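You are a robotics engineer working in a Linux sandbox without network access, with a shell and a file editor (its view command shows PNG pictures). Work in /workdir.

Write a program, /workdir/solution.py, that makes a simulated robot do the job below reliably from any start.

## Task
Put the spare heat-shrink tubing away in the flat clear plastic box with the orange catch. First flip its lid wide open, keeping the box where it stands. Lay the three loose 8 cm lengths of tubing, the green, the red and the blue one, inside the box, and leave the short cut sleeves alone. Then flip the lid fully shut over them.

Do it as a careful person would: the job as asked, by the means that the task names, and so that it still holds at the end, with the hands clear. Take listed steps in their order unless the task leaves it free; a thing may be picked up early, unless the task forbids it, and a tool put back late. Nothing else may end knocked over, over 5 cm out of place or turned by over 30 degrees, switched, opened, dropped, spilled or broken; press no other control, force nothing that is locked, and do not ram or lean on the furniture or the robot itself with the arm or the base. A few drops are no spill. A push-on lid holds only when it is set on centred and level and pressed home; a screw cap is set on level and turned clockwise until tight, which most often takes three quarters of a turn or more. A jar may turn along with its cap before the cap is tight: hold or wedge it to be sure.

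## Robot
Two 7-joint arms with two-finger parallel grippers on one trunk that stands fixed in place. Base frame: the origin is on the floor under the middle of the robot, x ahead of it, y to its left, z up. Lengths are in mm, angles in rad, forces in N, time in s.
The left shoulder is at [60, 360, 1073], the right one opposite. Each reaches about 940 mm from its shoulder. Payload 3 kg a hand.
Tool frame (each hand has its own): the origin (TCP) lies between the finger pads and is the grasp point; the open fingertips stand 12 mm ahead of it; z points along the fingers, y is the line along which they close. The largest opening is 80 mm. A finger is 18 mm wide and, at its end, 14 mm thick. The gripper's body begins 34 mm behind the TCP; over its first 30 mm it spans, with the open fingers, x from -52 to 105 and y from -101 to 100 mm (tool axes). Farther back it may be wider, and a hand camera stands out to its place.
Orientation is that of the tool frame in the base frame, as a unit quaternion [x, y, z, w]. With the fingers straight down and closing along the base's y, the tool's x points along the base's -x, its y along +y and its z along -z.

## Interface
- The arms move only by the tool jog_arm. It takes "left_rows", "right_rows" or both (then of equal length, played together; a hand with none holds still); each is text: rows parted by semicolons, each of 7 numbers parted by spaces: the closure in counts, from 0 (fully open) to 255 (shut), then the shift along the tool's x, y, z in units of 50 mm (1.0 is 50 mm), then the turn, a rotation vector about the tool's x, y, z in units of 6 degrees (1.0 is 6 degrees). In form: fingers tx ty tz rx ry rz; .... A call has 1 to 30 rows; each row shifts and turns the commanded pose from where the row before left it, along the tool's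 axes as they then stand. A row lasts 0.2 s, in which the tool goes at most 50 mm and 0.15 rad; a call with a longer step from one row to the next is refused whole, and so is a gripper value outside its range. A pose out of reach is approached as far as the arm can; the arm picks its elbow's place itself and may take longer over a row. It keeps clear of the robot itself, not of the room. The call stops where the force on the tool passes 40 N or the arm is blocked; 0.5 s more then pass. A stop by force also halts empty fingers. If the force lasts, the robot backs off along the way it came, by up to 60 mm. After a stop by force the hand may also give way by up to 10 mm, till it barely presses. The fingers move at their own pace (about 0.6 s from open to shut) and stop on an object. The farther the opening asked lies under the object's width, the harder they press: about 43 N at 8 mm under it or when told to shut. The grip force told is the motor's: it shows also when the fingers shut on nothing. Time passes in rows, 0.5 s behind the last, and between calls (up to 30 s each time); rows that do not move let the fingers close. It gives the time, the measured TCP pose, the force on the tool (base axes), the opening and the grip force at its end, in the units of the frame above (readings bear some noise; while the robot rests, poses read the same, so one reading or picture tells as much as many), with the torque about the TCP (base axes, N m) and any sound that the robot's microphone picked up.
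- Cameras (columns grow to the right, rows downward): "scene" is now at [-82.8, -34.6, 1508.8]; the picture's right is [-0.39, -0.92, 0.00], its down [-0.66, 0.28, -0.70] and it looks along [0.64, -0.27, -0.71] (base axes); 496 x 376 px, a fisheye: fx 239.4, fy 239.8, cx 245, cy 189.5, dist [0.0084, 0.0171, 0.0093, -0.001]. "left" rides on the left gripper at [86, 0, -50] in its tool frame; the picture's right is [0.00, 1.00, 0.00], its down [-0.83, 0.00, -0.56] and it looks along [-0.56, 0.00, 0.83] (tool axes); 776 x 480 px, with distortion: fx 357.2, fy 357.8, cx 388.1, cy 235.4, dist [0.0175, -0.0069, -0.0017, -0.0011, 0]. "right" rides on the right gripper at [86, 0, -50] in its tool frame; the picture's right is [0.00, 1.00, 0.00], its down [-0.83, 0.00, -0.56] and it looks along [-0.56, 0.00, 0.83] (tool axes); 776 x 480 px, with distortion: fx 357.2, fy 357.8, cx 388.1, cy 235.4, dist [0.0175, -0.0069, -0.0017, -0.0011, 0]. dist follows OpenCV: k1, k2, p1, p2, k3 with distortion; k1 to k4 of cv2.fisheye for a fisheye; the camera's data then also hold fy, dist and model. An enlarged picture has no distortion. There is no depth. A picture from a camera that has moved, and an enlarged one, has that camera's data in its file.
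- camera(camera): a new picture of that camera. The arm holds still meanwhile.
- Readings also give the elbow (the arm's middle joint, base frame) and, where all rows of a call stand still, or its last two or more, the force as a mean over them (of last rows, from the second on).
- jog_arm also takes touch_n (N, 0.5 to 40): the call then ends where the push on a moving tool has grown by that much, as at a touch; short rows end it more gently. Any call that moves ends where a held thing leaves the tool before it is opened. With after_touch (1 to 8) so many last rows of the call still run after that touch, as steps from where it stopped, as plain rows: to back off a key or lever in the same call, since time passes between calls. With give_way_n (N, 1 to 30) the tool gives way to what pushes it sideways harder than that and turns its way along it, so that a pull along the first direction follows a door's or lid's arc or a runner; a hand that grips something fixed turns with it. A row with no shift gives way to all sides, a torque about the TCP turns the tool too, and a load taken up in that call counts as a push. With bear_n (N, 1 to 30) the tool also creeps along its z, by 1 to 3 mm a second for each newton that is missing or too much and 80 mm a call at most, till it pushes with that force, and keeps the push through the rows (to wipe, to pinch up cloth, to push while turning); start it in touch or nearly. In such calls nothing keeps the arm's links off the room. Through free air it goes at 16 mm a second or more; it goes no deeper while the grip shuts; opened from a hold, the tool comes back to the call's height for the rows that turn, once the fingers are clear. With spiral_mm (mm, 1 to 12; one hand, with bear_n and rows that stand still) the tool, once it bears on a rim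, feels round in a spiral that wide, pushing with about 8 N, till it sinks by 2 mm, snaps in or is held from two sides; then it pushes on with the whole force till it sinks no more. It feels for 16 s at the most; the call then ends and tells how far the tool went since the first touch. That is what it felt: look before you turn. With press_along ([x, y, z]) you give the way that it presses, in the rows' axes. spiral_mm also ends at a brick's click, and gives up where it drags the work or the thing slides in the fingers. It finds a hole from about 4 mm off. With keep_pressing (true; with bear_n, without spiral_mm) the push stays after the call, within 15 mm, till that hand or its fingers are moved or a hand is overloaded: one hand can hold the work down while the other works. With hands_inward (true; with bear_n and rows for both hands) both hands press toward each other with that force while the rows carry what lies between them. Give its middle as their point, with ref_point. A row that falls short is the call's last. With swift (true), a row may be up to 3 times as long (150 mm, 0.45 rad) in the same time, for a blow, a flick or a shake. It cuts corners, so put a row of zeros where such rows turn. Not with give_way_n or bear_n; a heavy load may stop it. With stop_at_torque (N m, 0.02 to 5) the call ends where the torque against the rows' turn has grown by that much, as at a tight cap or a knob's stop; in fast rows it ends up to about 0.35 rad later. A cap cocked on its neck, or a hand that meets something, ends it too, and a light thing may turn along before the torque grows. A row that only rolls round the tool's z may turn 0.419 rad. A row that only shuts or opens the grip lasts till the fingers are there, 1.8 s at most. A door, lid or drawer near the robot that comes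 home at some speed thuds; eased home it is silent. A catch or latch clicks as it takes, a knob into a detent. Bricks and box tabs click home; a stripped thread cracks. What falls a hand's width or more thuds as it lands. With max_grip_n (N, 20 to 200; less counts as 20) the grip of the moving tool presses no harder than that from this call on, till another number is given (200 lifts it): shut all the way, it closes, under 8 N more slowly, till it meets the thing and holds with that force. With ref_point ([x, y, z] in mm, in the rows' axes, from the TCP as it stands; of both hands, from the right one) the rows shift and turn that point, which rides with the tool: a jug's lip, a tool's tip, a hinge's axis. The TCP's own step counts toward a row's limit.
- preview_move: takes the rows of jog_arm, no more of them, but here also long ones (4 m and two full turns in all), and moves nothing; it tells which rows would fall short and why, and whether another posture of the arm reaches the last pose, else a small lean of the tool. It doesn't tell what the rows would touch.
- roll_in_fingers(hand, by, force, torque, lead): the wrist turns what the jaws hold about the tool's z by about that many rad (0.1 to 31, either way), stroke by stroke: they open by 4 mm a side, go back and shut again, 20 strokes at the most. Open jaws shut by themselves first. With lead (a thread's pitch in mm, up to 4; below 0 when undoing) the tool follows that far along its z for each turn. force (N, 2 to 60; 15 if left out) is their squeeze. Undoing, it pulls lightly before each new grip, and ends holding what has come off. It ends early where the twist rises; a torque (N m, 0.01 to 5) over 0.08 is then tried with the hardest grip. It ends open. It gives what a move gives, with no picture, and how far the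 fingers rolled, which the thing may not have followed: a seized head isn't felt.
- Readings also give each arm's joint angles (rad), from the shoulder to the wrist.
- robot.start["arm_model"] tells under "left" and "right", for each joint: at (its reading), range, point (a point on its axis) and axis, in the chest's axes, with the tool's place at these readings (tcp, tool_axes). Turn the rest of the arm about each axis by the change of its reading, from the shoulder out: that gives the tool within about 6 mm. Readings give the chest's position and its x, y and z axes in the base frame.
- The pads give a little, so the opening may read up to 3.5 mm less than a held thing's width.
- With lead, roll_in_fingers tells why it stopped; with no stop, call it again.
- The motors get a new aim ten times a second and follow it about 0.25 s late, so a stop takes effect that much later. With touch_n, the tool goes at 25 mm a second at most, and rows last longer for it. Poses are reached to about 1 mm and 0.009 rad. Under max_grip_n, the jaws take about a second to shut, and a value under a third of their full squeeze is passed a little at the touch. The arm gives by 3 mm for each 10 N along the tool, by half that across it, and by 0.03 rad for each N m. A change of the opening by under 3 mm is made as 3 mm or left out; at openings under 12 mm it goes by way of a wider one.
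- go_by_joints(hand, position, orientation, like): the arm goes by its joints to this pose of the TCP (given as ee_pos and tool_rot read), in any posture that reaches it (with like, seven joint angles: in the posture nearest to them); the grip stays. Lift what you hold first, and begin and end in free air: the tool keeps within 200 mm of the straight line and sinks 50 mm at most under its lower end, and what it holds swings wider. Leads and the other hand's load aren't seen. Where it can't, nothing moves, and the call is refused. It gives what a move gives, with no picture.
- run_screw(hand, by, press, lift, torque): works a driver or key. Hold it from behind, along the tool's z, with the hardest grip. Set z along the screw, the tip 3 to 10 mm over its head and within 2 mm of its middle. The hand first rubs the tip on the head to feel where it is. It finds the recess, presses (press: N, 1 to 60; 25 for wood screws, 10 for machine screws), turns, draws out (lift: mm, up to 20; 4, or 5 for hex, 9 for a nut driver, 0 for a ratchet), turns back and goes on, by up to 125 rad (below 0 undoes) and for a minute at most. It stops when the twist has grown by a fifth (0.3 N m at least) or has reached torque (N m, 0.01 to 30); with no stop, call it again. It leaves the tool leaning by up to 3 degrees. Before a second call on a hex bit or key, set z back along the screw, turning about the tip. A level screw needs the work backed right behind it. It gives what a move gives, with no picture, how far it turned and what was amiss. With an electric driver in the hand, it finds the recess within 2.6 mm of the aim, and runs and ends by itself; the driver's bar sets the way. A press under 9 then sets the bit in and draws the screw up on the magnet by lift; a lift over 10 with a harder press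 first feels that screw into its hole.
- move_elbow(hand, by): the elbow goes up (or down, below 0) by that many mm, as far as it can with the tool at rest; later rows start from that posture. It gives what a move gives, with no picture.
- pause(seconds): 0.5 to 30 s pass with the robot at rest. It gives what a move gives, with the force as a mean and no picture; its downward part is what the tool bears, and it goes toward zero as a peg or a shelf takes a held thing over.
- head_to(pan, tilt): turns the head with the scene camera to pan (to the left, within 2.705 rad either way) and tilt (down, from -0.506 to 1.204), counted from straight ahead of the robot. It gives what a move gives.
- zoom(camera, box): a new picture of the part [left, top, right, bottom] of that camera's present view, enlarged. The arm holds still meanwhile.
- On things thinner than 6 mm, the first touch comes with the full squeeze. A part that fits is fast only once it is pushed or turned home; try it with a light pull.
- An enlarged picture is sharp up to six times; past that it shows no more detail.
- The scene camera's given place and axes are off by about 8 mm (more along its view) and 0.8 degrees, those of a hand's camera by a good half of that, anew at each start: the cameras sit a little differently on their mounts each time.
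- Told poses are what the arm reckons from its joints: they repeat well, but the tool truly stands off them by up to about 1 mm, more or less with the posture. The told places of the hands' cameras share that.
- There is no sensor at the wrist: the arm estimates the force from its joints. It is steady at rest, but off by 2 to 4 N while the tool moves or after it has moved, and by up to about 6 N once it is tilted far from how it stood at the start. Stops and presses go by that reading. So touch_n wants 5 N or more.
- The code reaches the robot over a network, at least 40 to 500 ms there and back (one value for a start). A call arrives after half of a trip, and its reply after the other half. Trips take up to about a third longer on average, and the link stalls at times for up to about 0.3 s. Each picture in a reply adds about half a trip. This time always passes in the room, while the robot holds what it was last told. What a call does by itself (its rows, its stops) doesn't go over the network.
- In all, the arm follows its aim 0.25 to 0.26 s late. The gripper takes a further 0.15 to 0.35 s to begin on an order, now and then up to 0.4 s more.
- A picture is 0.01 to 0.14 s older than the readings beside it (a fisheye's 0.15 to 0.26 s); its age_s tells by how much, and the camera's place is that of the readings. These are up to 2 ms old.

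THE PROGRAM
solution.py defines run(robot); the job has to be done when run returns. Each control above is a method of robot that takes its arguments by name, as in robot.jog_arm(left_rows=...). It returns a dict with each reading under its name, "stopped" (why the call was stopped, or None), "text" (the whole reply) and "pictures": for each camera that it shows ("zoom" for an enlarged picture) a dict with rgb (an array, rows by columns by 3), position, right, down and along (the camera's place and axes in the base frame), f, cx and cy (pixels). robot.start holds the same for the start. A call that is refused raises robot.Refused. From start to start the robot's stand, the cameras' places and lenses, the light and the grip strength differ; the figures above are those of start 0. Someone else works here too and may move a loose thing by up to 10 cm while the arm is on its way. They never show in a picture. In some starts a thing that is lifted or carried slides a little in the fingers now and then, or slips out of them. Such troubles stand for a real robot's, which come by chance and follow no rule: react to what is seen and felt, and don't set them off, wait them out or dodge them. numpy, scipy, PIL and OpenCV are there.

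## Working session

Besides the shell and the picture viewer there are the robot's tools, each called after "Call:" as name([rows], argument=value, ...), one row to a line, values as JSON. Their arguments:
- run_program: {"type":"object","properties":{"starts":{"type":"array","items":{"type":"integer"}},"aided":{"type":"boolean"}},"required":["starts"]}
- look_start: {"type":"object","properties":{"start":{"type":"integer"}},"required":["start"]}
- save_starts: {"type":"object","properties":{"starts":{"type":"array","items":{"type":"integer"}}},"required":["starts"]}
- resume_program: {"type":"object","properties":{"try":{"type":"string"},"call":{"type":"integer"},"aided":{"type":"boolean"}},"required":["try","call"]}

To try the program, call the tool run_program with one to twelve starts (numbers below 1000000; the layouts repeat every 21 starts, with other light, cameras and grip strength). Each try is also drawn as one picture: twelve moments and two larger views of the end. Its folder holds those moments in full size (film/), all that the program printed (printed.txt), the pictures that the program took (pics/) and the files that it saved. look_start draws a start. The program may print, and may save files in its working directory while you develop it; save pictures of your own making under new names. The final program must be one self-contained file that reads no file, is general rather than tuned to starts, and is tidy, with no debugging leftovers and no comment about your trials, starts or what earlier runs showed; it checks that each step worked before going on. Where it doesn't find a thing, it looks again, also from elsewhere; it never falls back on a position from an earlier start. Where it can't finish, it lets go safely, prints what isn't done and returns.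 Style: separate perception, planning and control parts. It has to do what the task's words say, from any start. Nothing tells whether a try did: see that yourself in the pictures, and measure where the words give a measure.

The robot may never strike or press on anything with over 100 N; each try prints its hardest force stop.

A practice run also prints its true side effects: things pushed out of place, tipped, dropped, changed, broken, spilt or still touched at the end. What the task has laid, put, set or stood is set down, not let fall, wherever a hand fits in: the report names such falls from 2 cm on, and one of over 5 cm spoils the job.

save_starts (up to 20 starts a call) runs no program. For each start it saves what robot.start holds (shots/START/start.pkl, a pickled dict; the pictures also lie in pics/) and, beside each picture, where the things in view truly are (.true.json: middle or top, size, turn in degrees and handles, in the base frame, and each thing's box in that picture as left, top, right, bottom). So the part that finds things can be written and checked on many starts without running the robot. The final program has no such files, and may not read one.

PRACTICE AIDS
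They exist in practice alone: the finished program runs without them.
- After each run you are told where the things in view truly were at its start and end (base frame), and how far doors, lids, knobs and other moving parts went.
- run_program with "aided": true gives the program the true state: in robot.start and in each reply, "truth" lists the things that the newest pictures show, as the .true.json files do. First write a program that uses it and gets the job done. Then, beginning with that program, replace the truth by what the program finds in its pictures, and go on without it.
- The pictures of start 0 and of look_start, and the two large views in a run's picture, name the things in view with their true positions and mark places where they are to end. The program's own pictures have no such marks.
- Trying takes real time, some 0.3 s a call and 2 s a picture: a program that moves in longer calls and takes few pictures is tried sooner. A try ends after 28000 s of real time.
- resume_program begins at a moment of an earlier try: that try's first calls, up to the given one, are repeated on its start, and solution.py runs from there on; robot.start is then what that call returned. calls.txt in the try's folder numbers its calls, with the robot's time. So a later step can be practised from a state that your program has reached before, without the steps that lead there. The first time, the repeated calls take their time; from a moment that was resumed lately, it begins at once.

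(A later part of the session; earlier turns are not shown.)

```bash
cd /workdir; cat parts/a_model.py parts/b_percept.py
```

```text
"""Put the three loose lengths of heat-shrink tubing away in the clear box.

One hand presses the light box to the bench while the other flips the lid. Each tube is
then pinched off the bench and laid slantwise in the box, which keeps the wide hand clear
of the standing lid. The lid is flipped back in the same way and pressed home.

Lengths are in mm and angles in degrees, unless a name says otherwise.
"""
import itertools
from dataclasses import dataclass, replace
from functools import partial

import cv2
import numpy as np
from scipy.optimize import least_squares
from scipy.spatial.transform import Rotation

# ======================================================================================
# Shapes and frames
# ======================================================================================

SIDE = {"left": 1, "right": -1}
OTHER = {"left": "right", "right": "left"}
SHOULDER = {"left": np.array([60.0, 360.0]), "right": np.array([60.0, -360.0])}
UP = np.array([0.0, 0.0, 1.0])
CUBE = np.array(list(itertools.product((-0.5, 0.5), repeat=3)))

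FULL_OPENING = 80.0
TIP_AHEAD = 12.0
FINGER_HALF_WIDTH = 9.0
FINGER_THICKNESS = 14.0
CAMERA_ON_TOOL = np.array([86.0, 0.0, -50.0])

# The box's frame stands on the bench under its middle: u to the hinge, v along the hinge.
BOX_HALF = np.array([45.0, 58.0])
BOX_HEIGHT = 24.0
WALL = 3.0
HINGE = np.array([47.0, 0.0, 25.0])
LID_REACH = 92.0
LID_INNER_FACE, LID_OUTER_FACE = -1.0, 1.5
LID_STOP = 110.0

# The box is known by its orange parts: two hinge lugs, and the catch in the lid's frame.
LUGS = np.array([[46.9, -35.0, 25.8], [46.9, 35.0, 25.8]])
LUG_SIZE = np.array([4.0, 18.0, 4.0])
CATCH = np.array([95.9, 0.0, 0.3])
CATCH_SIZE = np.array([9.0, 24.0, 3.5])

TUBE_LENGTH = 80.0
TUBE_RADIUS = {"green": 3.6, "red": 2.7, "blue": 2.7}


class Setback(Exception):
    """A step did not work; the message says what was seen or felt."""


def turn(axis, angle):
    return Rotation.from_euler(axis, angle, degrees=True).as_matrix()


def wrap(angle):
    return (angle + 180.0) % 360.0 - 180.0


def heading(yaw):
    return turn("z", yaw)[:, 0]


def bearing(vector):
    return float(np.degrees(np.arctan2(vector[1], vector[0])))


def unit(vector):
    return vector / np.linalg.norm(vector, axis=-1, keepdims=True)


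@dataclass(frozen=True)
class Pose:
    """A tool pose: the fingers point down, lean by pitch towards yaw and close level."""
    position: np.ndarray
    yaw: float
    pitch: float

    @classmethod
    def placing(cls, tool_point, target, yaw, pitch):
        """The pose that brings a point of the tool to a target."""
        return cls(target - cls(np.zeros(3), yaw, pitch).to_world(tool_point), yaw, pitch)

    @property
    def axes(self):
        return turn("z", self.yaw) @ turn("y", -self.pitch) @ np.diag([-1.0, 1.0, -1.0])

    def to_world(self, points):
        return self.position + np.asarray(points, float) @ self.axes.T

    def to_tool(self, points):
        return (points - self.position) @ self.axes

    def shifted(self, shift):
        return replace(self, position=self.position + shift)

    def backed(self, distance):
        return self.shifted(-distance * self.axes[:, 2])

    def at_height(self, z):
        return self.shifted((z - self.position[2]) * UP)

    def towards(self, other, share):
        return Pose(self.position + share * (other.position - self.position),
                    self.yaw + share * (other.yaw - self.yaw),
                    self.pitch + share * (other.pitch - self.pitch))


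@dataclass(frozen=True)
class Box:
    """The box; its lid's frame lies on the hinge: to the catch, along the hinge, opening."""
    origin: np.ndarray
    yaw: float
    lid: float

    @property
    def bench(self):
        return self.origin[2]

    @property
    def lid_axes(self):
        return turn("z", self.yaw) @ turn("y", self.lid) @ np.diag([-1.0, 1.0, 1.0])

    def to_world(self, points):
        return self.origin + np.asarray(points, float) @ turn("z", self.yaw).T

    def to_box(self, points):
        return (points - self.origin) @ turn("z", self.yaw)

    def from_lid(self, points):
        return self.to_world(HINGE) + np.asarray(points, float) @ self.lid_axes.T

    def to_lid(self, points):
        return (points - self.to_world(HINGE)) @ self.lid_axes

    def overhang(self, points):
        """How far each point lies outside the walls, seen from above; below 0 within them."""
        return (np.abs(self.to_box(points)[:, :2]) - BOX_HALF).max(axis=1)

    def holds(self, tube):
        return self.overhang(tube.ends).max() < -WALL and tube.ends[:, 2].max() < self.bench + BOX_HEIGHT - 3

    def moved_from(self, other):
        """How far the corners stand from those of another sighting."""
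        corners = CUBE * [*2 * BOX_HALF, 0]
        return np.linalg.norm((self.to_world(corners) - other.to_world(corners))[:, :2], axis=1).max()


@dataclass(frozen=True)
class Tube:
    colour: str
    ends: np.ndarray

    @property
    def centre(self):
        return self.ends.mean(axis=0)

    @property
    def radius(self):
        return TUBE_RADIUS[self.colour]

    def moved_from(self, other):
        return min(np.linalg.norm(self.ends - ends, axis=1).max() for ends in (other.ends, other.ends[::-1]))


# ======================================================================================
# Perception
# ======================================================================================

# Each colour's hue, a wide tolerance, and a narrow one that parts it from a like background.
HUES = {"orange": (25, 15, 10), "red": (0, 13, 8), "green": (136, 30, 10), "blue": (226, 20, 5.5)}

COMPASS = np.array([heading(angle)[:2] for angle in (0, 45, 90, 135)]).T

# A camera's mount error: its shift and its turn, in its own axes.
MOUNT_SPREAD = np.array([3.0, 3.0, 6.0, 0.35, 0.35, 0.35])


@dataclass(frozen=True)
class Camera:
    origin: np.ndarray
    axes: np.ndarray
    focal: float
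    centre: np.ndarray

    @classmethod
    def of(cls, picture):
        axes = np.column_stack([picture["right"], picture["down"], picture["along"]])
        return cls(np.array(picture["position"], float), axes, picture["f"], np.array([picture["cx"], picture["cy"]]))

    def corrected(self, mount):
        return replace(self, origin=self.origin + self.axes @ mount[:3],
                       axes=self.axes @ Rotation.from_rotvec(mount[3:], degrees=True).as_matrix())

    def project(self, points):
        local = (points - self.origin) @ self.axes
        return self.centre + self.focal * local[..., :2] / np.maximum(local[..., 2:], 1.0)

    def slopes(self, pixels):
        """Where the pixels' rays get to for each mm that they sink."""
        rays = np.column_stack([(pixels - self.centre) / self.focal, np.ones(len(pixels))]) @ self.axes.T
        return rays / np.maximum(-rays[:, 2:], 1e-3)

    def on_level(self, pixels, z):
        return self.origin + (self.origin[2] - z) * self.slopes(pixels)

    def mm_per_pixel(self, points):
        return np.linalg.norm(points - self.origin, axis=-1, keepdims=True) / self.focal


class Picture:
    """An undistorted picture, white-balanced on its greyish parts."""

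    def __init__(self, data, mount):
        self.told_camera = Camera.of(data)
        self.camera = self.told_camera.corrected(mount)
        rgb = cv2.GaussianBlur(np.asarray(data["rgb"], np.float32), (0, 0), 0.7) + 1.0
        sample = rgb[::4, ::4].reshape(-1, 3)
        grey = sample[(sample.min(axis=1) > 0.7 * sample.max(axis=1)) & (sample.min(axis=1) > 50)]
        rgb /= np.median(grey, axis=0) if len(grey) else 128.0
        self.hue, self.saturation, self.value = cv2.split(cv2.cvtColor(rgb, cv2.COLOR_RGB2HSV))

    def patches(self, colour, least_saturation, narrow=False):
        """The pixels of each patch of that colour, the largest first."""
        hue, tolerance = HUES[colour][0], HUES[colour][2 if narrow else 1]
        mask = (np.abs(wrap(self.hue - hue)) < tolerance) & (self.saturation > least_saturation) & (self.value > 0.07)
        count, labels, stats, _ = cv2.connectedComponentsWithStats(mask.astype(np.uint8))
        found = []
        for label in sorted(range(1, count), key=lambda label: -stats[label, cv2.CC_STAT_AREA])[:30]:
            left, top, width, height, area = stats[label]
            if area >= 8:
                found.append(np.argwhere(labels[top:top + height, left:left + width] == label)[:, ::-1] + [left, top])
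        return found


def box_marks(box):
    """The middles of the lugs and of the catch."""
    return np.vstack([box.to_world(LUGS), box.from_lid(CATCH)])


def box_outline(box):
    """Points that enclose the box and its catch."""
    return np.vstack([box.to_world(CUBE * [110, 120, 30] + 15 * UP), box.from_lid(CATCH + CUBE * CATCH_SIZE)])


def shape_misfit(camera, box, patches):
    """By how many mm the patches differ in their extents from the lugs and the catch."""
    corners = [box.to_world(lug + CUBE * LUG_SIZE) for lug in LUGS] + [box.from_lid(CATCH + CUBE * CATCH_SIZE)]
    gaps = [np.ptp(camera.project(part) @ COMPASS, axis=0) - np.ptp(patch @ COMPASS, axis=0)
            for part, patch in zip(corners, patches)]
    return np.abs(gaps * camera.mm_per_pixel(box_marks(box))).max()


def match_marks(camera, patches, bench):
    """Picks three patches that lie as the lugs and the catch do; gives a rough box and their pixels, or None."""
    if len(patches) < 3:
        return None
    spots = np.array([patch.mean(axis=0) for patch in patches])
    slopes, angles = camera.slopes(spots), np.arange(-2.0, LID_STOP + 4)
    arc = np.array([Box(np.zeros(3), 0.0, angle).from_lid(CATCH) for angle in angles])
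    best, least = None, 12.0
    for right, left in itertools.permutations(range(len(patches)), 2):
        span = slopes[left] - slopes[right]
        height, yaw = (LUGS[1, 1] - LUGS[0, 1]) / np.linalg.norm(span), wrap(bearing(span) - 90)
        box = Box(camera.origin + height * slopes[right] - turn("z", yaw) @ LUGS[0], yaw, 0.0)
        if not 100 < height < 600 or abs(yaw) > 90 or (bench is not None and abs(box.bench - bench) > 20):
            continue
        sweep = box.to_world(arc)
        gaps = np.linalg.norm(camera.project(sweep)[:, None] - spots, axis=2) * camera.mm_per_pixel(sweep)
        gaps[:, [right, left]] = np.inf
        step, catch = np.unravel_index(gaps.argmin(), gaps.shape)
        if gaps.min() < least:
            box = replace(box, lid=angles[step])
            misfit = gaps.min() + shape_misfit(camera, box, [patches[index] for index in (right, left, catch)])
            if misfit < least:
                best, least = (box, spots[[right, left, catch]]), misfit
    return best


def find_box(picture, bench=None):
    return (match_marks(picture.camera, picture.patches("orange", 0.22), bench)
            or match_marks(picture.camera, picture.patches("orange", 0.4, narrow=True), bench))


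def around_orange(picture):
    """For each of the largest orange patches, points that enclose a box's worth of room round it."""
    camera = picture.camera
    return [camera.origin + 400 * unit(camera.slopes(patch)).mean(axis=0) + 200 * CUBE
            for patch in picture.patches("orange", 0.3)[:4]]


def mark_errors(camera, box, spots):
    marks = box_marks(box)
    return ((camera.project(marks) - spots) * camera.mm_per_pixel(marks)).ravel()


def refine_box(camera, box, spots, bench):
    """The box on a known bench that best explains its marks, and the largest error left."""
    def make(values):
        return Box(np.array([values[0], values[1], bench]), values[2], values[3])
    fit = least_squares(lambda values: mark_errors(camera, make(values), spots), [*box.origin[:2], box.yaw, box.lid])
    return make(fit.x), np.abs(fit.fun).max()


def calibrate(sightings, box, bench_is_known=False):
    """Fits the box and both cameras' mount errors to sightings (hand, told camera, spots) from several sides.

    Returns the box, the mounts and the largest error left.
    """
    def make(values):
        bench = box.bench if bench_is_known else values[2]
        return Box(np.array([values[0], values[1], bench]), values[3], values[4]), dict(zip(SIDE, values[5:].reshape(2, 6)))

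    def errors(values):
        guess, mounts = make(values)
        seen = [mark_errors(camera.corrected(mounts[hand]), guess, spots) for hand, camera, spots in sightings]
        return np.concatenate(seen + [0.5 * mount / MOUNT_SPREAD for mount in mounts.values()])
    fit = least_squares(errors, np.r_[box.origin, box.yaw, box.lid, np.zeros(12)])
    return *make(fit.x), np.abs(fit.fun[:-12]).max()


def streak_ends(camera, patch, radius, level):
    """The ends of a tube's axis on that level, if the patch is a straight bar as thick as the tube."""
    points = camera.on_level(patch, level)
    middle = points.mean(axis=0)
    _, across, along = np.linalg.eigh(np.cov((points - middle).T))[1].T
    reach, offset = (points - middle) @ along, (points - middle) @ across
    ends = middle + np.outer([reach.min(), reach.max()], along)
    lean = (ends - camera.origin)[:, :2] / (camera.origin[2] - level)
    blur, width = 3 * camera.mm_per_pixel(ends).mean(), np.sqrt(12) * offset.std()
    expected = 2 * radius * np.hypot(1, lean.mean(axis=0) @ across[:2])
    if (np.linalg.norm(lean, axis=1).max() > 2.2 or np.ptp(offset) > 1.5 * width + blur
            or not 0.5 * expected < width < 1.5 * expected + blur):
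        return None
    return ends + np.outer(0.7 * radius * np.abs(lean @ along[:2]) * [1, -1], along)


def span(ends):
    return np.linalg.norm(ends[1] - ends[0])


def triangulate(first, second):
    """The ends of a tube from two sightings (camera's place, points behind the ends), or None."""
    for order in (1, -1):
        ends = []
        for target_a, target_b in zip(first[1], second[1][::order]):
            rays = np.column_stack([unit(target_a - first[0]), unit(second[0] - target_b)])
            lengths = np.linalg.lstsq(rays, second[0] - first[0], rcond=None)[0]
            on_a, on_b = first[0] + lengths[0] * rays[:, 0], second[0] - lengths[1] * rays[:, 1]
            if np.linalg.norm(np.cross(*rays.T)) > 0.25 and np.linalg.norm(on_a - on_b) < 4:
                ends.append((on_a + on_b) / 2)
        if len(ends) == 2 and abs(span(ends) - TUBE_LENGTH) < 6:
            return np.array(ends)
    return None


class TubeFinder:
    """Finds one tube: in one picture where it lies on the bench, in two where it may rest on the box."""

    def __init__(self, colour):
        self.colour = colour
        self.by_the_box = []

    def streaks(self, picture, bench):
        radius, (hue, _, tolerance) = TUBE_RADIUS[self.colour], HUES[self.colour]
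        for narrow in (False, True):
            for patch in picture.patches(self.colour, 0.27, narrow):
                if len(patch) > 40 and abs(np.median(wrap(picture.hue[patch[:, 1], patch[:, 0]] - hue))) < 0.8 * tolerance:
                    ends = streak_ends(picture.camera, patch, radius, bench + radius)
                    if ends is not None and 0.6 < span(ends) / TUBE_LENGTH < 1.8:
                        yield patch, ends

    def find(self, picture, box):
        camera, found = picture.camera, []
        for patch, ends in self.streaks(picture, box.bench):
            if box.overhang(camera.on_level(patch, box.bench + BOX_HEIGHT)).min() < 0:
                sighting = (camera.origin, ends)
                found += [triangulate(earlier, sighting) for earlier in reversed(self.by_the_box)]
                self.by_the_box.append(sighting)
            elif abs(span(ends) - TUBE_LENGTH) < 7:
                found.append(ends)
        tubes = [Tube(self.colour, ends) for ends in found if ends is not None]
        tubes = [tube for tube in tubes if np.linalg.norm(tube.centre - box.origin) < 450]
        return min(tubes, key=lambda tube: np.linalg.norm(tube.centre - box.origin) // 30, default=None)


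def lies_inside(picture, box, colour):
    """Whether a tube's worth of that colour shows through the box's opening and none of it on the rim."""
    camera, rim = picture.camera, box.bench + BOX_HEIGHT
    pixel_area = camera.mm_per_pixel(box.origin).item() ** 2
    parts = [camera.on_level(patch, rim) for patch in picture.patches(colour, 0.35) if len(patch) * pixel_area > 30]
    parts = [points for points in parts if box.overhang(points).min() < -WALL]
    if not parts:
        return False
    points = np.vstack(parts)
    return box.overhang(points).max() < -1.0 and np.ptp(points[:, :2] @ COMPASS, axis=0).max() > 0.65 * TUBE_LENGTH


def slide_in_hand(picture, tube):
    """How far a held tube has slid along itself, judged by the end that is nearer the camera; None if unseen."""
    camera = picture.camera
    near, far = sorted(tube.ends, key=lambda end: np.linalg.norm(end - camera.origin))
    slides = np.arange(-25.0, 25.0)
    axis = near + np.outer(slides, unit(far - near))
    underside = camera.project(axis - tube.radius * UP)
    for patch in picture.patches(tube.colour, 0.35):
        tip = patch[patch[:, 1] <= patch[:, 1].min() + 1].mean(axis=0)
        gaps = np.linalg.norm(underside - tip, axis=1) * camera.mm_per_pixel(axis)[:, 0]
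        if gaps.min() < 5 and len(patch) > 200:
            return slides[gaps.argmin()] * unit(far - near)
    return None
```

```bash
cd /workdir; cat parts/c_plan.py parts/d_control.py
```

```text
# ======================================================================================
# Planning
# ======================================================================================

TRAVEL_HEIGHT = 165.0
CARRY_HEIGHT = 36.0
MARGIN = 4.0
LOW_LID = 38.0
RELEASE_OPENING = 14.0
LANES = {"green": -18.0, "red": 18.0, "blue": 0.0}


def block(low, high, spacing):
    """Points on the surface of an axis-aligned block."""
    axes = [np.linspace(a, b, int(np.ceil(abs(b - a) / spacing)) + 1) for a, b in zip(low, high)]
    points = np.array(list(itertools.product(*axes)))
    return points[np.any(np.isclose(points, low) | np.isclose(points, high), axis=1)]


def make_finger():
    """The finger on the tool's +y side with the jaws shut; it flares behind its pad."""
    points = block([-FINGER_HALF_WIDTH, 0, -34], [FINGER_HALF_WIDTH, FINGER_THICKNESS, TIP_AHEAD], 1.5)
    points[:, 1] *= np.interp(-points[:, 2], [6, 26], [1.0, 25.0 / FINGER_THICKNESS])
    return points


FINGER = make_finger()
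HAND_BODY = np.vstack([block([-20, -102, -60], [20, 102, -34], 5), block([-28, -104, -125], [28, 104, -60], 8),
                       block([-52, -16, -82], [-28, 16, -44], 5), block([-45, -45, -210], [45, 45, -110], 10),
                       block([-15, -15, -14], [15, 15, 14], 5) @ turn("y", -34).T + [91, 0, -61]])


def finger_points(opening):
    one = FINGER + [0, opening / 2, 0]
    return np.vstack([one, one * [1, -1, 1]])


def block_distance(points, low, high):
    """The least signed distance of the points from an axis-aligned block."""
    excess = np.maximum(np.array(low) - points, points - np.array(high))
    return (np.linalg.norm(np.maximum(excess, 0), axis=1) + np.minimum(excess.max(axis=1), 0)).min()


def clearance(points, box):
    """The least distance of the points from the box's walls, lid and catch."""
    local, on_lid = box.to_box(points), box.to_lid(points)
    local[:, :2] = np.abs(local[:, :2])
    (u, v), far = BOX_HALF, -1e3
    return min(block_distance(local, [u - WALL, far, far], [u, v, BOX_HEIGHT]),
               block_distance(local, [far, v - WALL, far], [u, v, BOX_HEIGHT]),
               block_distance(on_lid, [0, -v, LID_INNER_FACE], [LID_REACH, v, LID_OUTER_FACE]),
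               block_distance(on_lid, CATCH - CATCH_SIZE / 2, CATCH + CATCH_SIZE / 2))


def hand_is_clear(pose, opening, box):
    body = pose.to_world(HAND_BODY)
    return (body[:, 2].min() > box.bench + MARGIN and clearance(pose.to_world(finger_points(opening)), box) > MARGIN
            and clearance(body, box) > MARGIN)


def tip_depth(pitch):
    """How far the fingertips' lowest edge lies under the TCP."""
    return TIP_AHEAD * np.cos(np.radians(pitch)) + FINGER_HALF_WIDTH * np.sin(np.radians(abs(pitch)))


def route(start, goal, bench):
    """A way between two poses that passes over the standing lid."""
    return [pose.at_height(max(pose.position[2], bench + TRAVEL_HEIGHT)) for pose in (start, goal)] + [goal]


def view_poses(box, hand, spot, views):
    """Poses that aim the camera at a spot on the hand's side: turned in by slant, that far back and that high."""
    side = SIDE[hand]
    target = box.to_world([spot[0], side * spot[1], 0])
    return [Pose.placing(CAMERA_ON_TOOL, target - back * heading(box.yaw - side * slant) + height * UP,
                         box.yaw - side * slant, pitch) for slant, pitch, back, height in views]


def top_views(box, hand):
    """Poses from which a hand looks down into the box, the best first."""
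    return view_poses(box, hand, (0, 0), ((0, 5, 100, 215), (15, 10, 130, 215), (25, 20, 190, 215)))


def side_views(box, hand):
    """Poses from which a hand watches the box from its own side, the best first."""
    return view_poses(box, hand, (0, 0), ((80, 20, 225, 215), (60, 22, 250, 215), (40, 25, 280, 215)))


def far_views(box, hand):
    """Poses from which a hand watches the box while it keeps out of the other's way, the best first."""
    return view_poses(box, hand, (0, 0), ((75, 26, 370, 230), (55, 26, 410, 230), (40, 26, 450, 230)))


def tube_search(box, hands):
    """Hands and their choices of pose that show the bench all round the box, and the box from several sides."""
    for spot, slant, pitch, back in (((20, 200), 0, 10, 190), ((0, 0), 0, 5, 100), ((0, 0), 70, 5, 130),
                                     ((110, 80), 45, 10, 170), ((0, 350), 0, 10, 190), ((-100, 0), 40, 0, 120)):
        for hand in hands:
            yield hand, view_poses(box, hand, spot, ((slant, pitch, back, 260), (slant / 2, pitch + 15, back + 70, 260)))


def box_search(hand, height):
    """Poses from which a hand looks over its half of the bench."""
    return [Pose(np.array([x, SIDE[hand] * y, height]), -SIDE[hand] * slant, pitch)
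            for x, y, slant, pitch in ((560, 200, 20, 5), (620, 260, 55, 10), (680, 220, 10, 15), (520, 400, -15, 5))]


def hold_poses(box, hand):
    """One open finger's tip lies on the front rim, near the hand's own side, outside the lid's sweep."""
    side = SIDE[hand]
    return [Pose.placing([0, -side * FULL_OPENING / 2, TIP_AHEAD], box.to_world([-BOX_HALF[0], side * 45, BOX_HEIGHT]),
                         box.yaw - side * 10, pitch) for pitch in (26, 32)]


def lid_contact(box, hand, pushing, radius, overlap, slant, pitch):
    """Shut fingers reach in over the lid's side edge and just touch its inner (pushing 1) or outer (-1) face."""
    side = SIDE[hand]
    pose = Pose.placing([-FINGER_HALF_WIDTH, 0, TIP_AHEAD], box.from_lid([radius, side * (BOX_HALF[1] - overlap), 0]),
                        box.yaw - side * slant, pitch)
    points = box.to_lid(pose.to_world(finger_points(0)))
    over = points[(points[:, 0] < LID_REACH) & (np.abs(points[:, 1]) < BOX_HALF[1]), 2]
    gap = LID_INNER_FACE - over.max() if pushing > 0 else LID_OUTER_FACE - over.min()
    return pose.shifted(gap * box.lid_axes[:, 2])


def lid_arc(box, hand, goal, last_slant, pitch):
    """The fingers keep to one place on the lid, since sliding inward would wedge them under it.

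    A low lid is therefore first raised by its corner, where the gap is widest, and then taken anew.
    """
    pushing = 1 if goal > box.lid else -1
    if pushing < 0:
        legs = [(box.lid + 7, goal, 80, 16)]
    elif box.lid < LOW_LID:
        legs = [(box.lid - 2, LOW_LID + 10, 90, 8), (LOW_LID + 1, goal, 76, 14)]
    else:
        legs = [(box.lid - 7, goal, 76, 14)]
    arc = []
    for first, last, radius, overlap in legs:
        for angle in np.linspace(first, last, int(abs(last - first) / 4) + 2):
            arc.append(lid_contact(replace(box, lid=angle), hand, pushing, radius, overlap,
                                   np.interp(angle, [45, 100], [90, last_slant]), np.interp(angle, [25, 60], [40, pitch])))
        arc.append(arc[-1].shifted(-pushing * 8 * replace(box, lid=last).lid_axes[:, 2]))
    return arc


def lid_strokes(box, hand, goal):
    """Ways of swinging the lid to an angle, the best first; each comes in from the side and leaves there."""
    outward = heading(box.yaw + SIDE[hand] * 90)
    for last_slant, pitch in ((75, 40), (55, 45), (40, 50)):
        arc = lid_arc(box, hand, goal, last_slant, pitch)
        yield [arc[0].shifted(40 * outward)] + arc + [arc[-1].shifted(45 * outward + 20 * UP)]


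def press_poses(box):
    """Poses at which shut fingertips lie on the shut lid just behind its catch, the best first."""
    spot = replace(box, lid=0.0).from_lid([LID_REACH - 8, 0, LID_OUTER_FACE])
    return [Pose.placing([FINGER_HALF_WIDTH, 0, TIP_AHEAD], spot, box.yaw, pitch) for pitch in (10, 25)]


def lifted(pose, held, z):
    """The pose at the height where the lowest of fingertips and held tube is at z."""
    lowest = min(pose.position[2] - tip_depth(pose.pitch), pose.to_world(held.ends)[:, 2].min() - held.radius)
    return pose.shifted((z - lowest) * UP)


def held_points(held):
    return np.linspace(*held.ends, 17)


def lay_poses(box, held, pitch, height):
    """Poses that hold the tube slantwise in its lane of the box at that height, the best first."""
    for slant, shift in itertools.product((36, 30, 24), (0, -3, 3, -6, 6, -10, 10, -20)):
        pose = Pose.placing(held.centre, box.to_world([0, LANES[held.colour] + shift, 0]), box.yaw + slant, pitch)
        pose = lifted(pose, held, box.bench + height)
        if (box.overhang(pose.to_world(held.ends)).max() < -WALL - MARGIN
                and all(hand_is_clear(pose.shifted(rise * UP), RELEASE_OPENING, box) for rise in (0, 15, 30))):
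            yield pose


def carry_routes(start, goal, box, held):
    """Ways to a pose over the box with a last halt in front of it: low and round it if that is free, else over it."""
    (u, v, _), lane = box.to_box(start.position), box.to_box(goal.position)[1]
    for rise, front, out in itertools.product((0, TRAVEL_HEIGHT - CARRY_HEIGHT), (-110, -140), (0, 60, 130)):
        wide = v + np.sign(v) * out
        corners = [(start, u, v), (start, u, wide), (start.towards(goal, 0.5), min(u, front), wide), (goal, front, lane)]
        way = [replace(pose, position=box.to_world([at_u, at_v, 0])).at_height(goal.position[2] + rise)
               for pose, at_u, at_v in corners]
        way += [way[-1].at_height(goal.position[2]), goal]
        steps = (a.towards(b, share) for a, b in zip(way, way[1:]) for share in np.linspace(0, 1, 10))
        if all(hand_is_clear(pose, 2 * held.radius, box) and clearance(pose.to_world(held_points(held)), box) > MARGIN
               for pose in steps):
            yield way[:-1]


@dataclass(frozen=True)
class Grasp:
    """A pinch, and where the tube lies once the jaws have turned it into line."""
    hand: str
    pose: Pose
    opening: float
    tube: Tube

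    def held(self, pose):
        """The tube in the tool's frame when the jaws shut at that pose."""
        return replace(self.tube, ends=pose.to_tool(self.tube.ends))


def grasps(tube, box):
    """Ways of pinching a tube that also allow it to be laid, the best first.

    The fingers take it short of its middle, so that it reaches ahead of the hand into the box.
    """
    options = []
    for hand, flip, askew, pitch, ahead, opening in itertools.product(
            SIDE, (1, -1), (0, -15, 15, -30, 30), (12, 20, 28), (12, 2, 17, -8), (26, 16)):
        reach, along = tube.centre[:2] - SHOULDER[hand], flip * unit(tube.ends[1] - tube.ends[0])
        off_reach = wrap(bearing(along) + askew - bearing(reach))
        if abs(off_reach) < 125 and (opening > 20 or not askew):
            cost = (np.linalg.norm(reach) / 20 + max(0, abs(off_reach) - 80) / 5 + abs(askew) + (pitch - 12) / 4
                    + abs(ahead - 12) / 4 + (26 - opening) / 2)
            options.append((cost, hand, tube.centre - ahead * along, bearing(reach) + off_reach, askew, pitch, opening))
    for _, hand, spot, yaw, askew, pitch, opening in sorted(options, key=lambda option: option[0]):
        pose = Pose.placing([0, 0, TIP_AHEAD], spot, yaw, pitch).at_height(spot[2] - tube.radius + tip_depth(pitch))
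        grasp = Grasp(hand, pose, opening + abs(askew) / 3, replace(tube, ends=spot + (tube.ends - spot) @ turn("z", askew).T))
        if (all(hand_is_clear(pose.shifted(rise * UP), grasp.opening, box) for rise in (0, 25, 50, 75, 100, 125))
                and any(lay_poses(box, grasp.held(pose), pitch, BOX_HEIGHT / 2))):
            yield grasp


# ======================================================================================
# Control
# ======================================================================================

ROW_TIME = 0.2
ROW_TURN = 7.0
MAX_ROWS = 30
TRAVEL_SPEED = 180.0
CARRY_SPEED = 120.0
NEAR_SPEED = 60.0
TOUCH_SPEED = 6.0
TOUCH_FORCE = 6.0
SOFT_GRIP = 20.0


class Link:
    """The robot and its latest readings."""

    def __init__(self, robot):
        self.robot, self.readings = robot, robot.start

    def jog(self, hand, rows, **options):
        """Plays the rows; returns why they were stopped, or None."""
        for first in range(0, len(rows), MAX_ROWS):
            self.readings = self.robot.jog_arm(**{f"{hand}_rows": "; ".join(rows[first:first + MAX_ROWS])}, **options)
            if self.readings["stopped"]:
                break
        return self.readings["stopped"]

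    @property
    def clicked(self):
        return "click" in str(self.readings.get("heard"))


class Arm:
    """Moves one hand through poses; the jaws go to `opening` with the next move."""

    def __init__(self, link, hand):
        self.link, self.hand = link, hand
        self.opening = FULL_OPENING

    def reading(self, name):
        return self.link.readings[f"{self.hand}_{name}"]

    @property
    def position(self):
        return np.array(self.reading("ee_pos"), float)

    @property
    def axes(self):
        return Rotation.from_quat(self.reading("tool_rot")).as_matrix()

    @property
    def pose(self):
        inward = SIDE[self.hand] * 40
        yaw = wrap(bearing(self.axes[:, 1]) - 90 + inward) - inward
        fingers = self.axes[:, 2]
        return Pose(self.position, yaw, float(np.degrees(np.arctan2(fingers @ heading(yaw), -fingers[2]))))

    @property
    def holds_something(self):
        return self.opening == 0 and 2.0 < self.reading("grip_width") < 12.0

    def _row(self, shift=(0, 0, 0), spin=(0, 0, 0)):
        closure = round(255 * (1 - self.opening / FULL_OPENING))
        return f"{closure} " + " ".join(f"{value:.5f}" for value in (*np.divide(shift, 50), *np.divide(spin, 6)))

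    def _rows(self, poses, step, turn_step=ROW_TURN):
        """Rows that lead from where the tool stands through the poses."""
        last, position, axes, rows = self.pose, self.position, self.axes, []
        for goal in poses:
            swing = np.hypot(goal.yaw - last.yaw, goal.pitch - last.pitch)
            count = int(max(np.linalg.norm(goal.position - last.position) / step, swing / turn_step)) + 1
            for share in np.arange(1, count + 1) / count:
                pose = last.towards(goal, share)
                rows.append(self._row((pose.position - position) @ axes,
                                      Rotation.from_matrix(axes.T @ pose.axes).as_rotvec(degrees=True)))
                position, axes = pose.position, pose.axes
            last = goal
        return rows

    def can_reach(self, poses):
        reply = self.link.robot.preview_move(**{f"{self.hand}_rows": "; ".join(self._rows(poses, 1000.0, 60.0))})
        return "would fall short" not in reply["text"]

    def move(self, poses, speed=TRAVEL_SPEED):
        stopped = self.link.jog(self.hand, self._rows(poses, speed * ROW_TIME))
        if stopped or np.linalg.norm(self.position - poses[-1].position) > 6:
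            raise Setback(f"the {self.hand} hand did not arrive ({stopped or 'it fell short'})")

    def feel(self, pose):
        """Creeps towards a pose; tells whether the tool met something on the way."""
        return bool(self.link.jog(self.hand, self._rows([pose], TOUCH_SPEED * ROW_TIME), touch_n=TOUCH_FORCE))

    def bear(self, force, keep=False):
        """Pushes straight down with that force; with keep, the push outlasts the call."""
        down = [float(value) for value in -UP @ self.axes]
        self.link.jog(self.hand, [self._row()] * 6, bear_n=force, press_along=down, keep_pressing=keep)

    def shove(self, depth):
        """Creeps down by that much, or to the robot's own force limit."""
        self.link.jog(self.hand, self._rows([self.pose.shifted(-depth * UP)], TOUCH_SPEED * ROW_TIME / 2))

    def grip(self, opening):
        self.opening = opening
        self.link.jog(self.hand, [self._row()], max_grip_n=SOFT_GRIP)


class Eye:
    """A hand's camera; it takes only enlarged pictures, which are free of distortion."""

    def __init__(self, arm):
        self.arm, self.mount = arm, np.zeros(6)
        first = arm.link.robot.start["pictures"][arm.hand]
        camera = Camera.of(first)
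        self.on_tool = replace(camera, origin=(camera.origin - arm.position) @ arm.axes, axes=arm.axes.T @ camera.axes)
        self.size = np.array(first["rgb"].shape[1::-1])

    def look(self, points=None):
        """A picture of the part of the view that holds the points, or of all of it."""
        low, high = np.zeros(2), self.size
        if points is not None:
            pixels = self.on_tool.corrected(self.mount).project((points - self.arm.position) @ self.arm.axes)
            low = np.clip(pixels.min(axis=0) - 20, 0, self.size - 80)
            high = np.clip(pixels.max(axis=0) + 20, low + 80, self.size)
        reply = self.arm.link.robot.zoom(camera=self.arm.hand, box=[int(value) for value in (*low, *high)])
        return Picture(reply["pictures"]["zoom"], self.mount)

    def spot_box(self, expected=None, bench=None):
        """Looks for the box where it is expected, then all over the view, then closer at orange patches.

        Returns the picture, a rough box and the pixels of its marks, or None.
        """
        if expected is not None:
            picture = self.look(box_outline(expected))
            if found := find_box(picture, bench):
                return picture, *found
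        whole = self.look()
        found = find_box(whole, bench)
        for points in [box_outline(found[0])] if found else around_orange(whole):
            picture = self.look(points)
            if found := find_box(picture, bench):
                return picture, *found
        return None
```

```bash
cd /workdir; cat parts/e_job.py
```

```text
# ======================================================================================
# The job
# ======================================================================================

TRIES = 5
WIDE_OPEN = 100.0
NEARLY_SHUT = 25.0
AJAR = 5.0
SHUT = 1.4
HOLD_FORCE = 6.0
PRESS_FORCES = (10.0, 15.0, 20.0, 25.0, 30.0)
HOVER = 60.0
# Fingertip heights at release over what the box holds, by the number of tubes already laid.
LAY_HEIGHTS = (11.0, 12.0, 17.0)


class Job:
    def __init__(self, robot):
        self.link = Link(robot)
        self.arms = {hand: Arm(self.link, hand) for hand in SIDE}
        self.eyes = {hand: Eye(arm) for hand, arm in self.arms.items()}
        self.box = None
        self.sightings = []
        self.seen = {}
        self.inside = set()

    def persist(self, task, step):
        """Tries a step until it works, leading with either hand in turn; tells whether it did."""
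        for hand in itertools.islice(itertools.cycle(("right", "left")), TRIES):
            try:
                step(hand)
                return True
            except (Setback, self.link.robot.Refused) as setback:
                print(f"Could not {task}: {setback}")
                self.let_go()
        return False

    # ---- getting about ----

    def go(self, hand, choices, then=lambda pose: []):
        """Takes a hand to the first of the poses that it can reach, along with what follows there."""
        arm = self.arms[hand]
        for pose in choices:
            near = np.linalg.norm(arm.position - pose.position) < 25 and abs(arm.pose.yaw - pose.yaw) < 10
            way = [pose] if near else route(arm.pose, pose, self.box.bench)
            if arm.can_reach(way + then(pose)):
                arm.move(way)
                return pose
        raise Setback(f"the {hand} hand cannot reach its place")

    def watch_from(self, hand, views):
        self.arms[hand].opening = FULL_OPENING
        self.go(hand, views)

    def park(self, hand):
        self.watch_from(hand, far_views(self.box, hand))

    def let_go(self):
        """Sets down whatever is held and draws both hands back and up."""
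        for arm in self.arms.values() if self.box else ():
            try:
                if arm.holds_something:
                    arm.feel(arm.pose.at_height(self.box.bench + tip_depth(arm.pose.pitch)))
                    arm.grip(RELEASE_OPENING)
                if arm.position[2] < self.box.bench + TRAVEL_HEIGHT - 10:
                    back = arm.pose.backed(45 if arm.pose.pitch > 22 else 0).shifted(3 * UP)
                    arm.move([back, back.at_height(max(back.position[2], self.box.bench + TRAVEL_HEIGHT))], NEAR_SPEED)
            except (Setback, self.link.robot.Refused) as setback:
                print(f"Could not draw back: {setback}")

    # ---- finding the box ----

    def discover(self):
        """A rough box, seen from where the hands stand or from other places over the bench."""
        searches = [[None] + box_search(hand, arm.position[2]) for hand, arm in self.arms.items()]
        for poses in zip(*searches):
            for (hand, arm), pose in zip(self.arms.items(), poses):
                if pose and arm.can_reach([pose]):
                    arm.move([pose])
                if found := self.eyes[hand].spot_box():
                    return found[1]
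        raise Setback("no box with an orange catch is in sight")

    def survey(self, lead):
        """Measures the box, and with it how the cameras sit, from three sides with each hand."""
        self.box, self.sightings = self.discover(), []
        other = OTHER[lead]
        for hand, views in ((lead, far_views), (other, top_views), (other, side_views), (other, far_views),
                            (lead, top_views), (lead, side_views)):
            self.watch_from(hand, views(self.box, hand))
            if found := self.eyes[hand].spot_box(self.box):
                self.sightings.append((hand, found[0].told_camera, found[2]))
        if len(self.sightings) < 5 or self.calibrate(self.box, bench_is_known=False) > 1.5:
            raise Setback("the views of the box do not agree")

    def calibrate(self, guess, bench_is_known):
        self.box, mounts, error = calibrate(self.sightings, guess, bench_is_known)
        for hand, mount in mounts.items():
            self.eyes[hand].mount = mount
        return error

    def measure_box(self, hand):
        """Measures the box from where the hand stands; tells whether it was seen well."""
        if found := self.eyes[hand].spot_box(self.box, self.box.bench):
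            picture, rough, spots = found
            box, error = refine_box(picture.camera, rough, spots, self.box.bench)
            if error < 2.0:
                self.box = box
                return True
        return False

    def watch_box(self, hand):
        """Measures the box from the hand's side, from elsewhere if need be."""
        for views in (side_views(self.box, hand), side_views(self.box, hand)[1:], far_views(self.box, hand)):
            self.watch_from(hand, views)
            if self.measure_box(hand):
                return
        self.box = replace(self.discover(), origin=self.box.origin)
        raise Setback("the box is not to be seen where it stood")

    # ---- the lid ----

    def hold_box(self, hand):
        """Presses the box to the bench by its rim, while the other hand watches; the touch gives its true height."""
        arm, watcher = self.arms[hand], OTHER[hand]
        arm.opening = FULL_OPENING
        before = self.box
        pose = self.go(hand, [pose.backed(30) for pose in hold_poses(self.box, hand)], lambda pose: [pose.backed(-30)]).backed(-30)
        if self.measure_box(watcher) and self.box.moved_from(before) > 3:
            raise Setback("the box has moved")
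        arm.move([pose.backed(14), pose.shifted(6 * UP)], NEAR_SPEED)
        if not arm.feel(pose.shifted(-8 * UP)):
            raise Setback("the finger did not meet the box's rim")
        box = replace(self.box, origin=self.box.origin + (arm.position[2] - pose.position[2]) * UP)
        arm.bear(HOLD_FORCE, keep=True)
        self.calibrate(box, bench_is_known=True)
        self.box = box
        if not self.measure_box(watcher):
            raise Setback("the held box is not to be seen")
        return pose

    def stroke_lid(self, hand, goal):
        arm = self.arms[hand]
        for stroke in lid_strokes(self.box, hand, goal):
            if arm.can_reach(route(arm.pose, stroke[0], self.box.bench) + stroke[1::4] + stroke[-2:]):
                arm.opening = 0
                arm.move(route(arm.pose, stroke[0], self.box.bench))
                arm.move(stroke[1:], NEAR_SPEED)
                self.box = replace(self.box, lid=goal)
                return
        raise Setback(f"the {hand} hand cannot follow the lid")

    def swing_lid(self, hand, goal):
        """One hand swings the lid while the other keeps the box where it stands."""
        holder = self.arms[OTHER[hand]]
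        hold = self.hold_box(holder.hand)
        self.stroke_lid(hand, goal)
        holder.move([holder.pose.shifted(4 * UP), hold.backed(14), hold.backed(35)], NEAR_SPEED)
        self.park(holder.hand)
        self.watch_box(hand)

    def open_lid(self, hand):
        self.park(OTHER[hand])
        self.watch_box(hand)
        if self.box.lid < WIDE_OPEN:
            self.swing_lid(hand, LID_STOP)
        if self.box.lid < WIDE_OPEN:
            raise Setback(f"it stands at {self.box.lid:.0f} degrees")

    def press_lid(self, hand):
        """Presses beside the catch, harder by steps, until it clicks."""
        arm = self.arms[hand]
        arm.opening = 0
        before = self.box
        pose = self.go(hand, [pose.shifted(16 * UP) for pose in press_poses(self.box)]).shifted(-16 * UP)
        if self.measure_box(OTHER[hand]) and self.box.moved_from(before) > 4:
            raise Setback("the box has moved")
        if not arm.feel(pose.shifted(-6 * UP)) or arm.position[2] > pose.position[2] + 8:
            raise Setback("the fingers did not meet the lid on its catch")
        for force in PRESS_FORCES:
            if not self.link.clicked:
                arm.bear(force)
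        if not self.link.clicked:
            arm.shove(6)
        arm.move([arm.pose.shifted(25 * UP)], NEAR_SPEED)

    def shut_lid(self, hand):
        self.park(OTHER[hand])
        self.watch_box(hand)
        if self.box.lid > LOW_LID:
            self.swing_lid(hand, NEARLY_SHUT)
        if self.box.lid > LOW_LID:
            raise Setback(f"it stands at {self.box.lid:.0f} degrees")
        if self.box.lid > AJAR + 2:
            self.stroke_lid(hand, AJAR)
        if self.box.lid > SHUT:
            self.press_lid(hand)
            self.watch_box(hand)
        if self.box.lid > SHUT:
            raise Setback(f"it is ajar by {self.box.lid:.1f} degrees")

    # ---- the tubes ----

    def search(self, finder, lead):
        """Looks round for a tube and notes where the others lie."""
        for hand, views in tube_search(self.box, (lead, OTHER[lead])):
            self.park(OTHER[hand])
            try:
                self.watch_from(hand, views)
            except Setback:
                continue
            picture = self.eyes[hand].look()
            for colour in set(TUBE_RADIUS) - self.inside - {finder.colour}:
                if tube := TubeFinder(colour).find(picture, self.box):
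                    self.seen[colour] = tube
            if tube := finder.find(picture, self.box):
                return tube
        raise Setback("it is nowhere to be seen")

    def hover(self, tube):
        """Brings a hand over the tube, ready to pinch it."""
        for grasp in itertools.islice(grasps(tube, self.box), 30):
            arm, above = self.arms[grasp.hand], grasp.pose.shifted(HOVER * UP)
            if np.linalg.norm(self.arms[OTHER[arm.hand]].position - self.box.origin) < 300:
                self.park(OTHER[arm.hand])
            way = route(arm.pose, above, self.box.bench)
            if arm.can_reach(way + [grasp.pose]):
                arm.opening = grasp.opening
                arm.move(way)
                return grasp
        raise Setback("no hand can get at it")

    def pick(self, finder, tube):
        """Pinches the tube after a last look from close by; returns the hand and the tube in its frame."""
        for _ in range(3):
            grasp = self.hover(tube)
            expected, tube = tube, finder.find(self.eyes[grasp.hand].look(), self.box)
            if tube is None:
                raise Setback("it no longer lies where it was seen")
            if tube.moved_from(expected) < 5:
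                break
        else:
            raise Setback("its place does not settle")
        arm, shift = self.arms[grasp.hand], (tube.centre - expected.centre) * [1, 1, 0]
        pose = grasp.pose.shifted(shift)
        arm.move([pose.shifted(30 * UP), pose.shifted(7 * UP)], NEAR_SPEED)
        if arm.feel(pose.shifted(-4 * UP)):
            arm.move([arm.pose.shifted(0.4 * UP)])
        arm.grip(0)
        if not arm.holds_something:
            arm.grip(grasp.opening)
            raise Setback("the fingers did not get hold of it")
        return arm, grasp.held(arm.pose.shifted(-shift))

    def plan_lay(self, arm, held):
        """A pose in the box, the pose over it and the way to the halt in front."""
        height = LAY_HEIGHTS[len(self.inside)]
        for lay in itertools.islice(lay_poses(self.box, held, arm.pose.pitch, height), 8):
            over = lifted(lay, held, self.box.bench + CARRY_HEIGHT)
            for way in itertools.islice(carry_routes(arm.pose, over, self.box, held), 2):
                if arm.can_reach(way + [over, lay]):
                    return lay, over, way
        raise Setback("there is no free way into the box")

    def lay(self, arm, held):
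        """Carries the tube low to the box, checks both once more and sets it down inside."""
        arm.move(self.plan_lay(arm, held)[2], CARRY_SPEED)
        self.measure_box(OTHER[arm.hand])
        slide = slide_in_hand(self.eyes[arm.hand].look(), replace(held, ends=arm.pose.to_world(held.ends)))
        if slide is None or not arm.holds_something:
            raise Setback("it is not in the fingers as it was taken")
        if np.linalg.norm(slide) > 6:
            held = replace(held, ends=held.ends + slide @ arm.axes)
        lay, over, way = self.plan_lay(arm, held)
        arm.move(way + [over, over.towards(lay, 0.4)], NEAR_SPEED)
        arm.feel(lay)
        arm.grip(RELEASE_OPENING)
        arm.move([over], NEAR_SPEED)

    def look_inside(self, hand):
        self.park(OTHER[hand])
        self.watch_from(hand, top_views(self.box, hand))
        picture = self.eyes[hand].look(box_outline(replace(self.box, lid=0.0)))
        self.inside = {colour for colour in TUBE_RADIUS if lies_inside(picture, self.box, colour)}

    def put_away(self, colour, lead):
        finder = TubeFinder(colour)
        tube = self.seen.pop(colour, None) or self.search(finder, lead)
        if self.box.holds(tube):
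            self.inside.add(colour)
            return
        arm, held = self.pick(finder, tube)
        self.lay(arm, held)
        self.look_inside(arm.hand)
        if colour not in self.inside:
            raise Setback("it has not come to lie within the walls")

    # ---- all of it ----

    def do(self):
        """Returns what is left undone."""
        if not self.persist("find the box", self.survey):
            return "the box was not found, so nothing was put away"
        if not self.persist("open the lid", self.open_lid):
            return "the lid is not wide open, and nothing was put away"
        for colour in 2 * list(TUBE_RADIUS):
            if colour not in self.inside:
                self.persist(f"put the {colour} tube away", partial(self.put_away, colour))
        if missing := [colour for colour in TUBE_RADIUS if colour not in self.inside]:
            return f"the {' and the '.join(missing)} tube is not in the box, so the lid was left open"
        if not self.persist("shut the lid", self.shut_lid):
            return "the tubes are in the box, but its lid is not fully shut"
        return None


def run(robot):
    job = Job(robot)
    try:
        undone = job.do()
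    finally:
        job.let_go()
    print(f"Not done: {undone}." if undone else "Done: the three tubes lie in the box and its lid is shut.")
```

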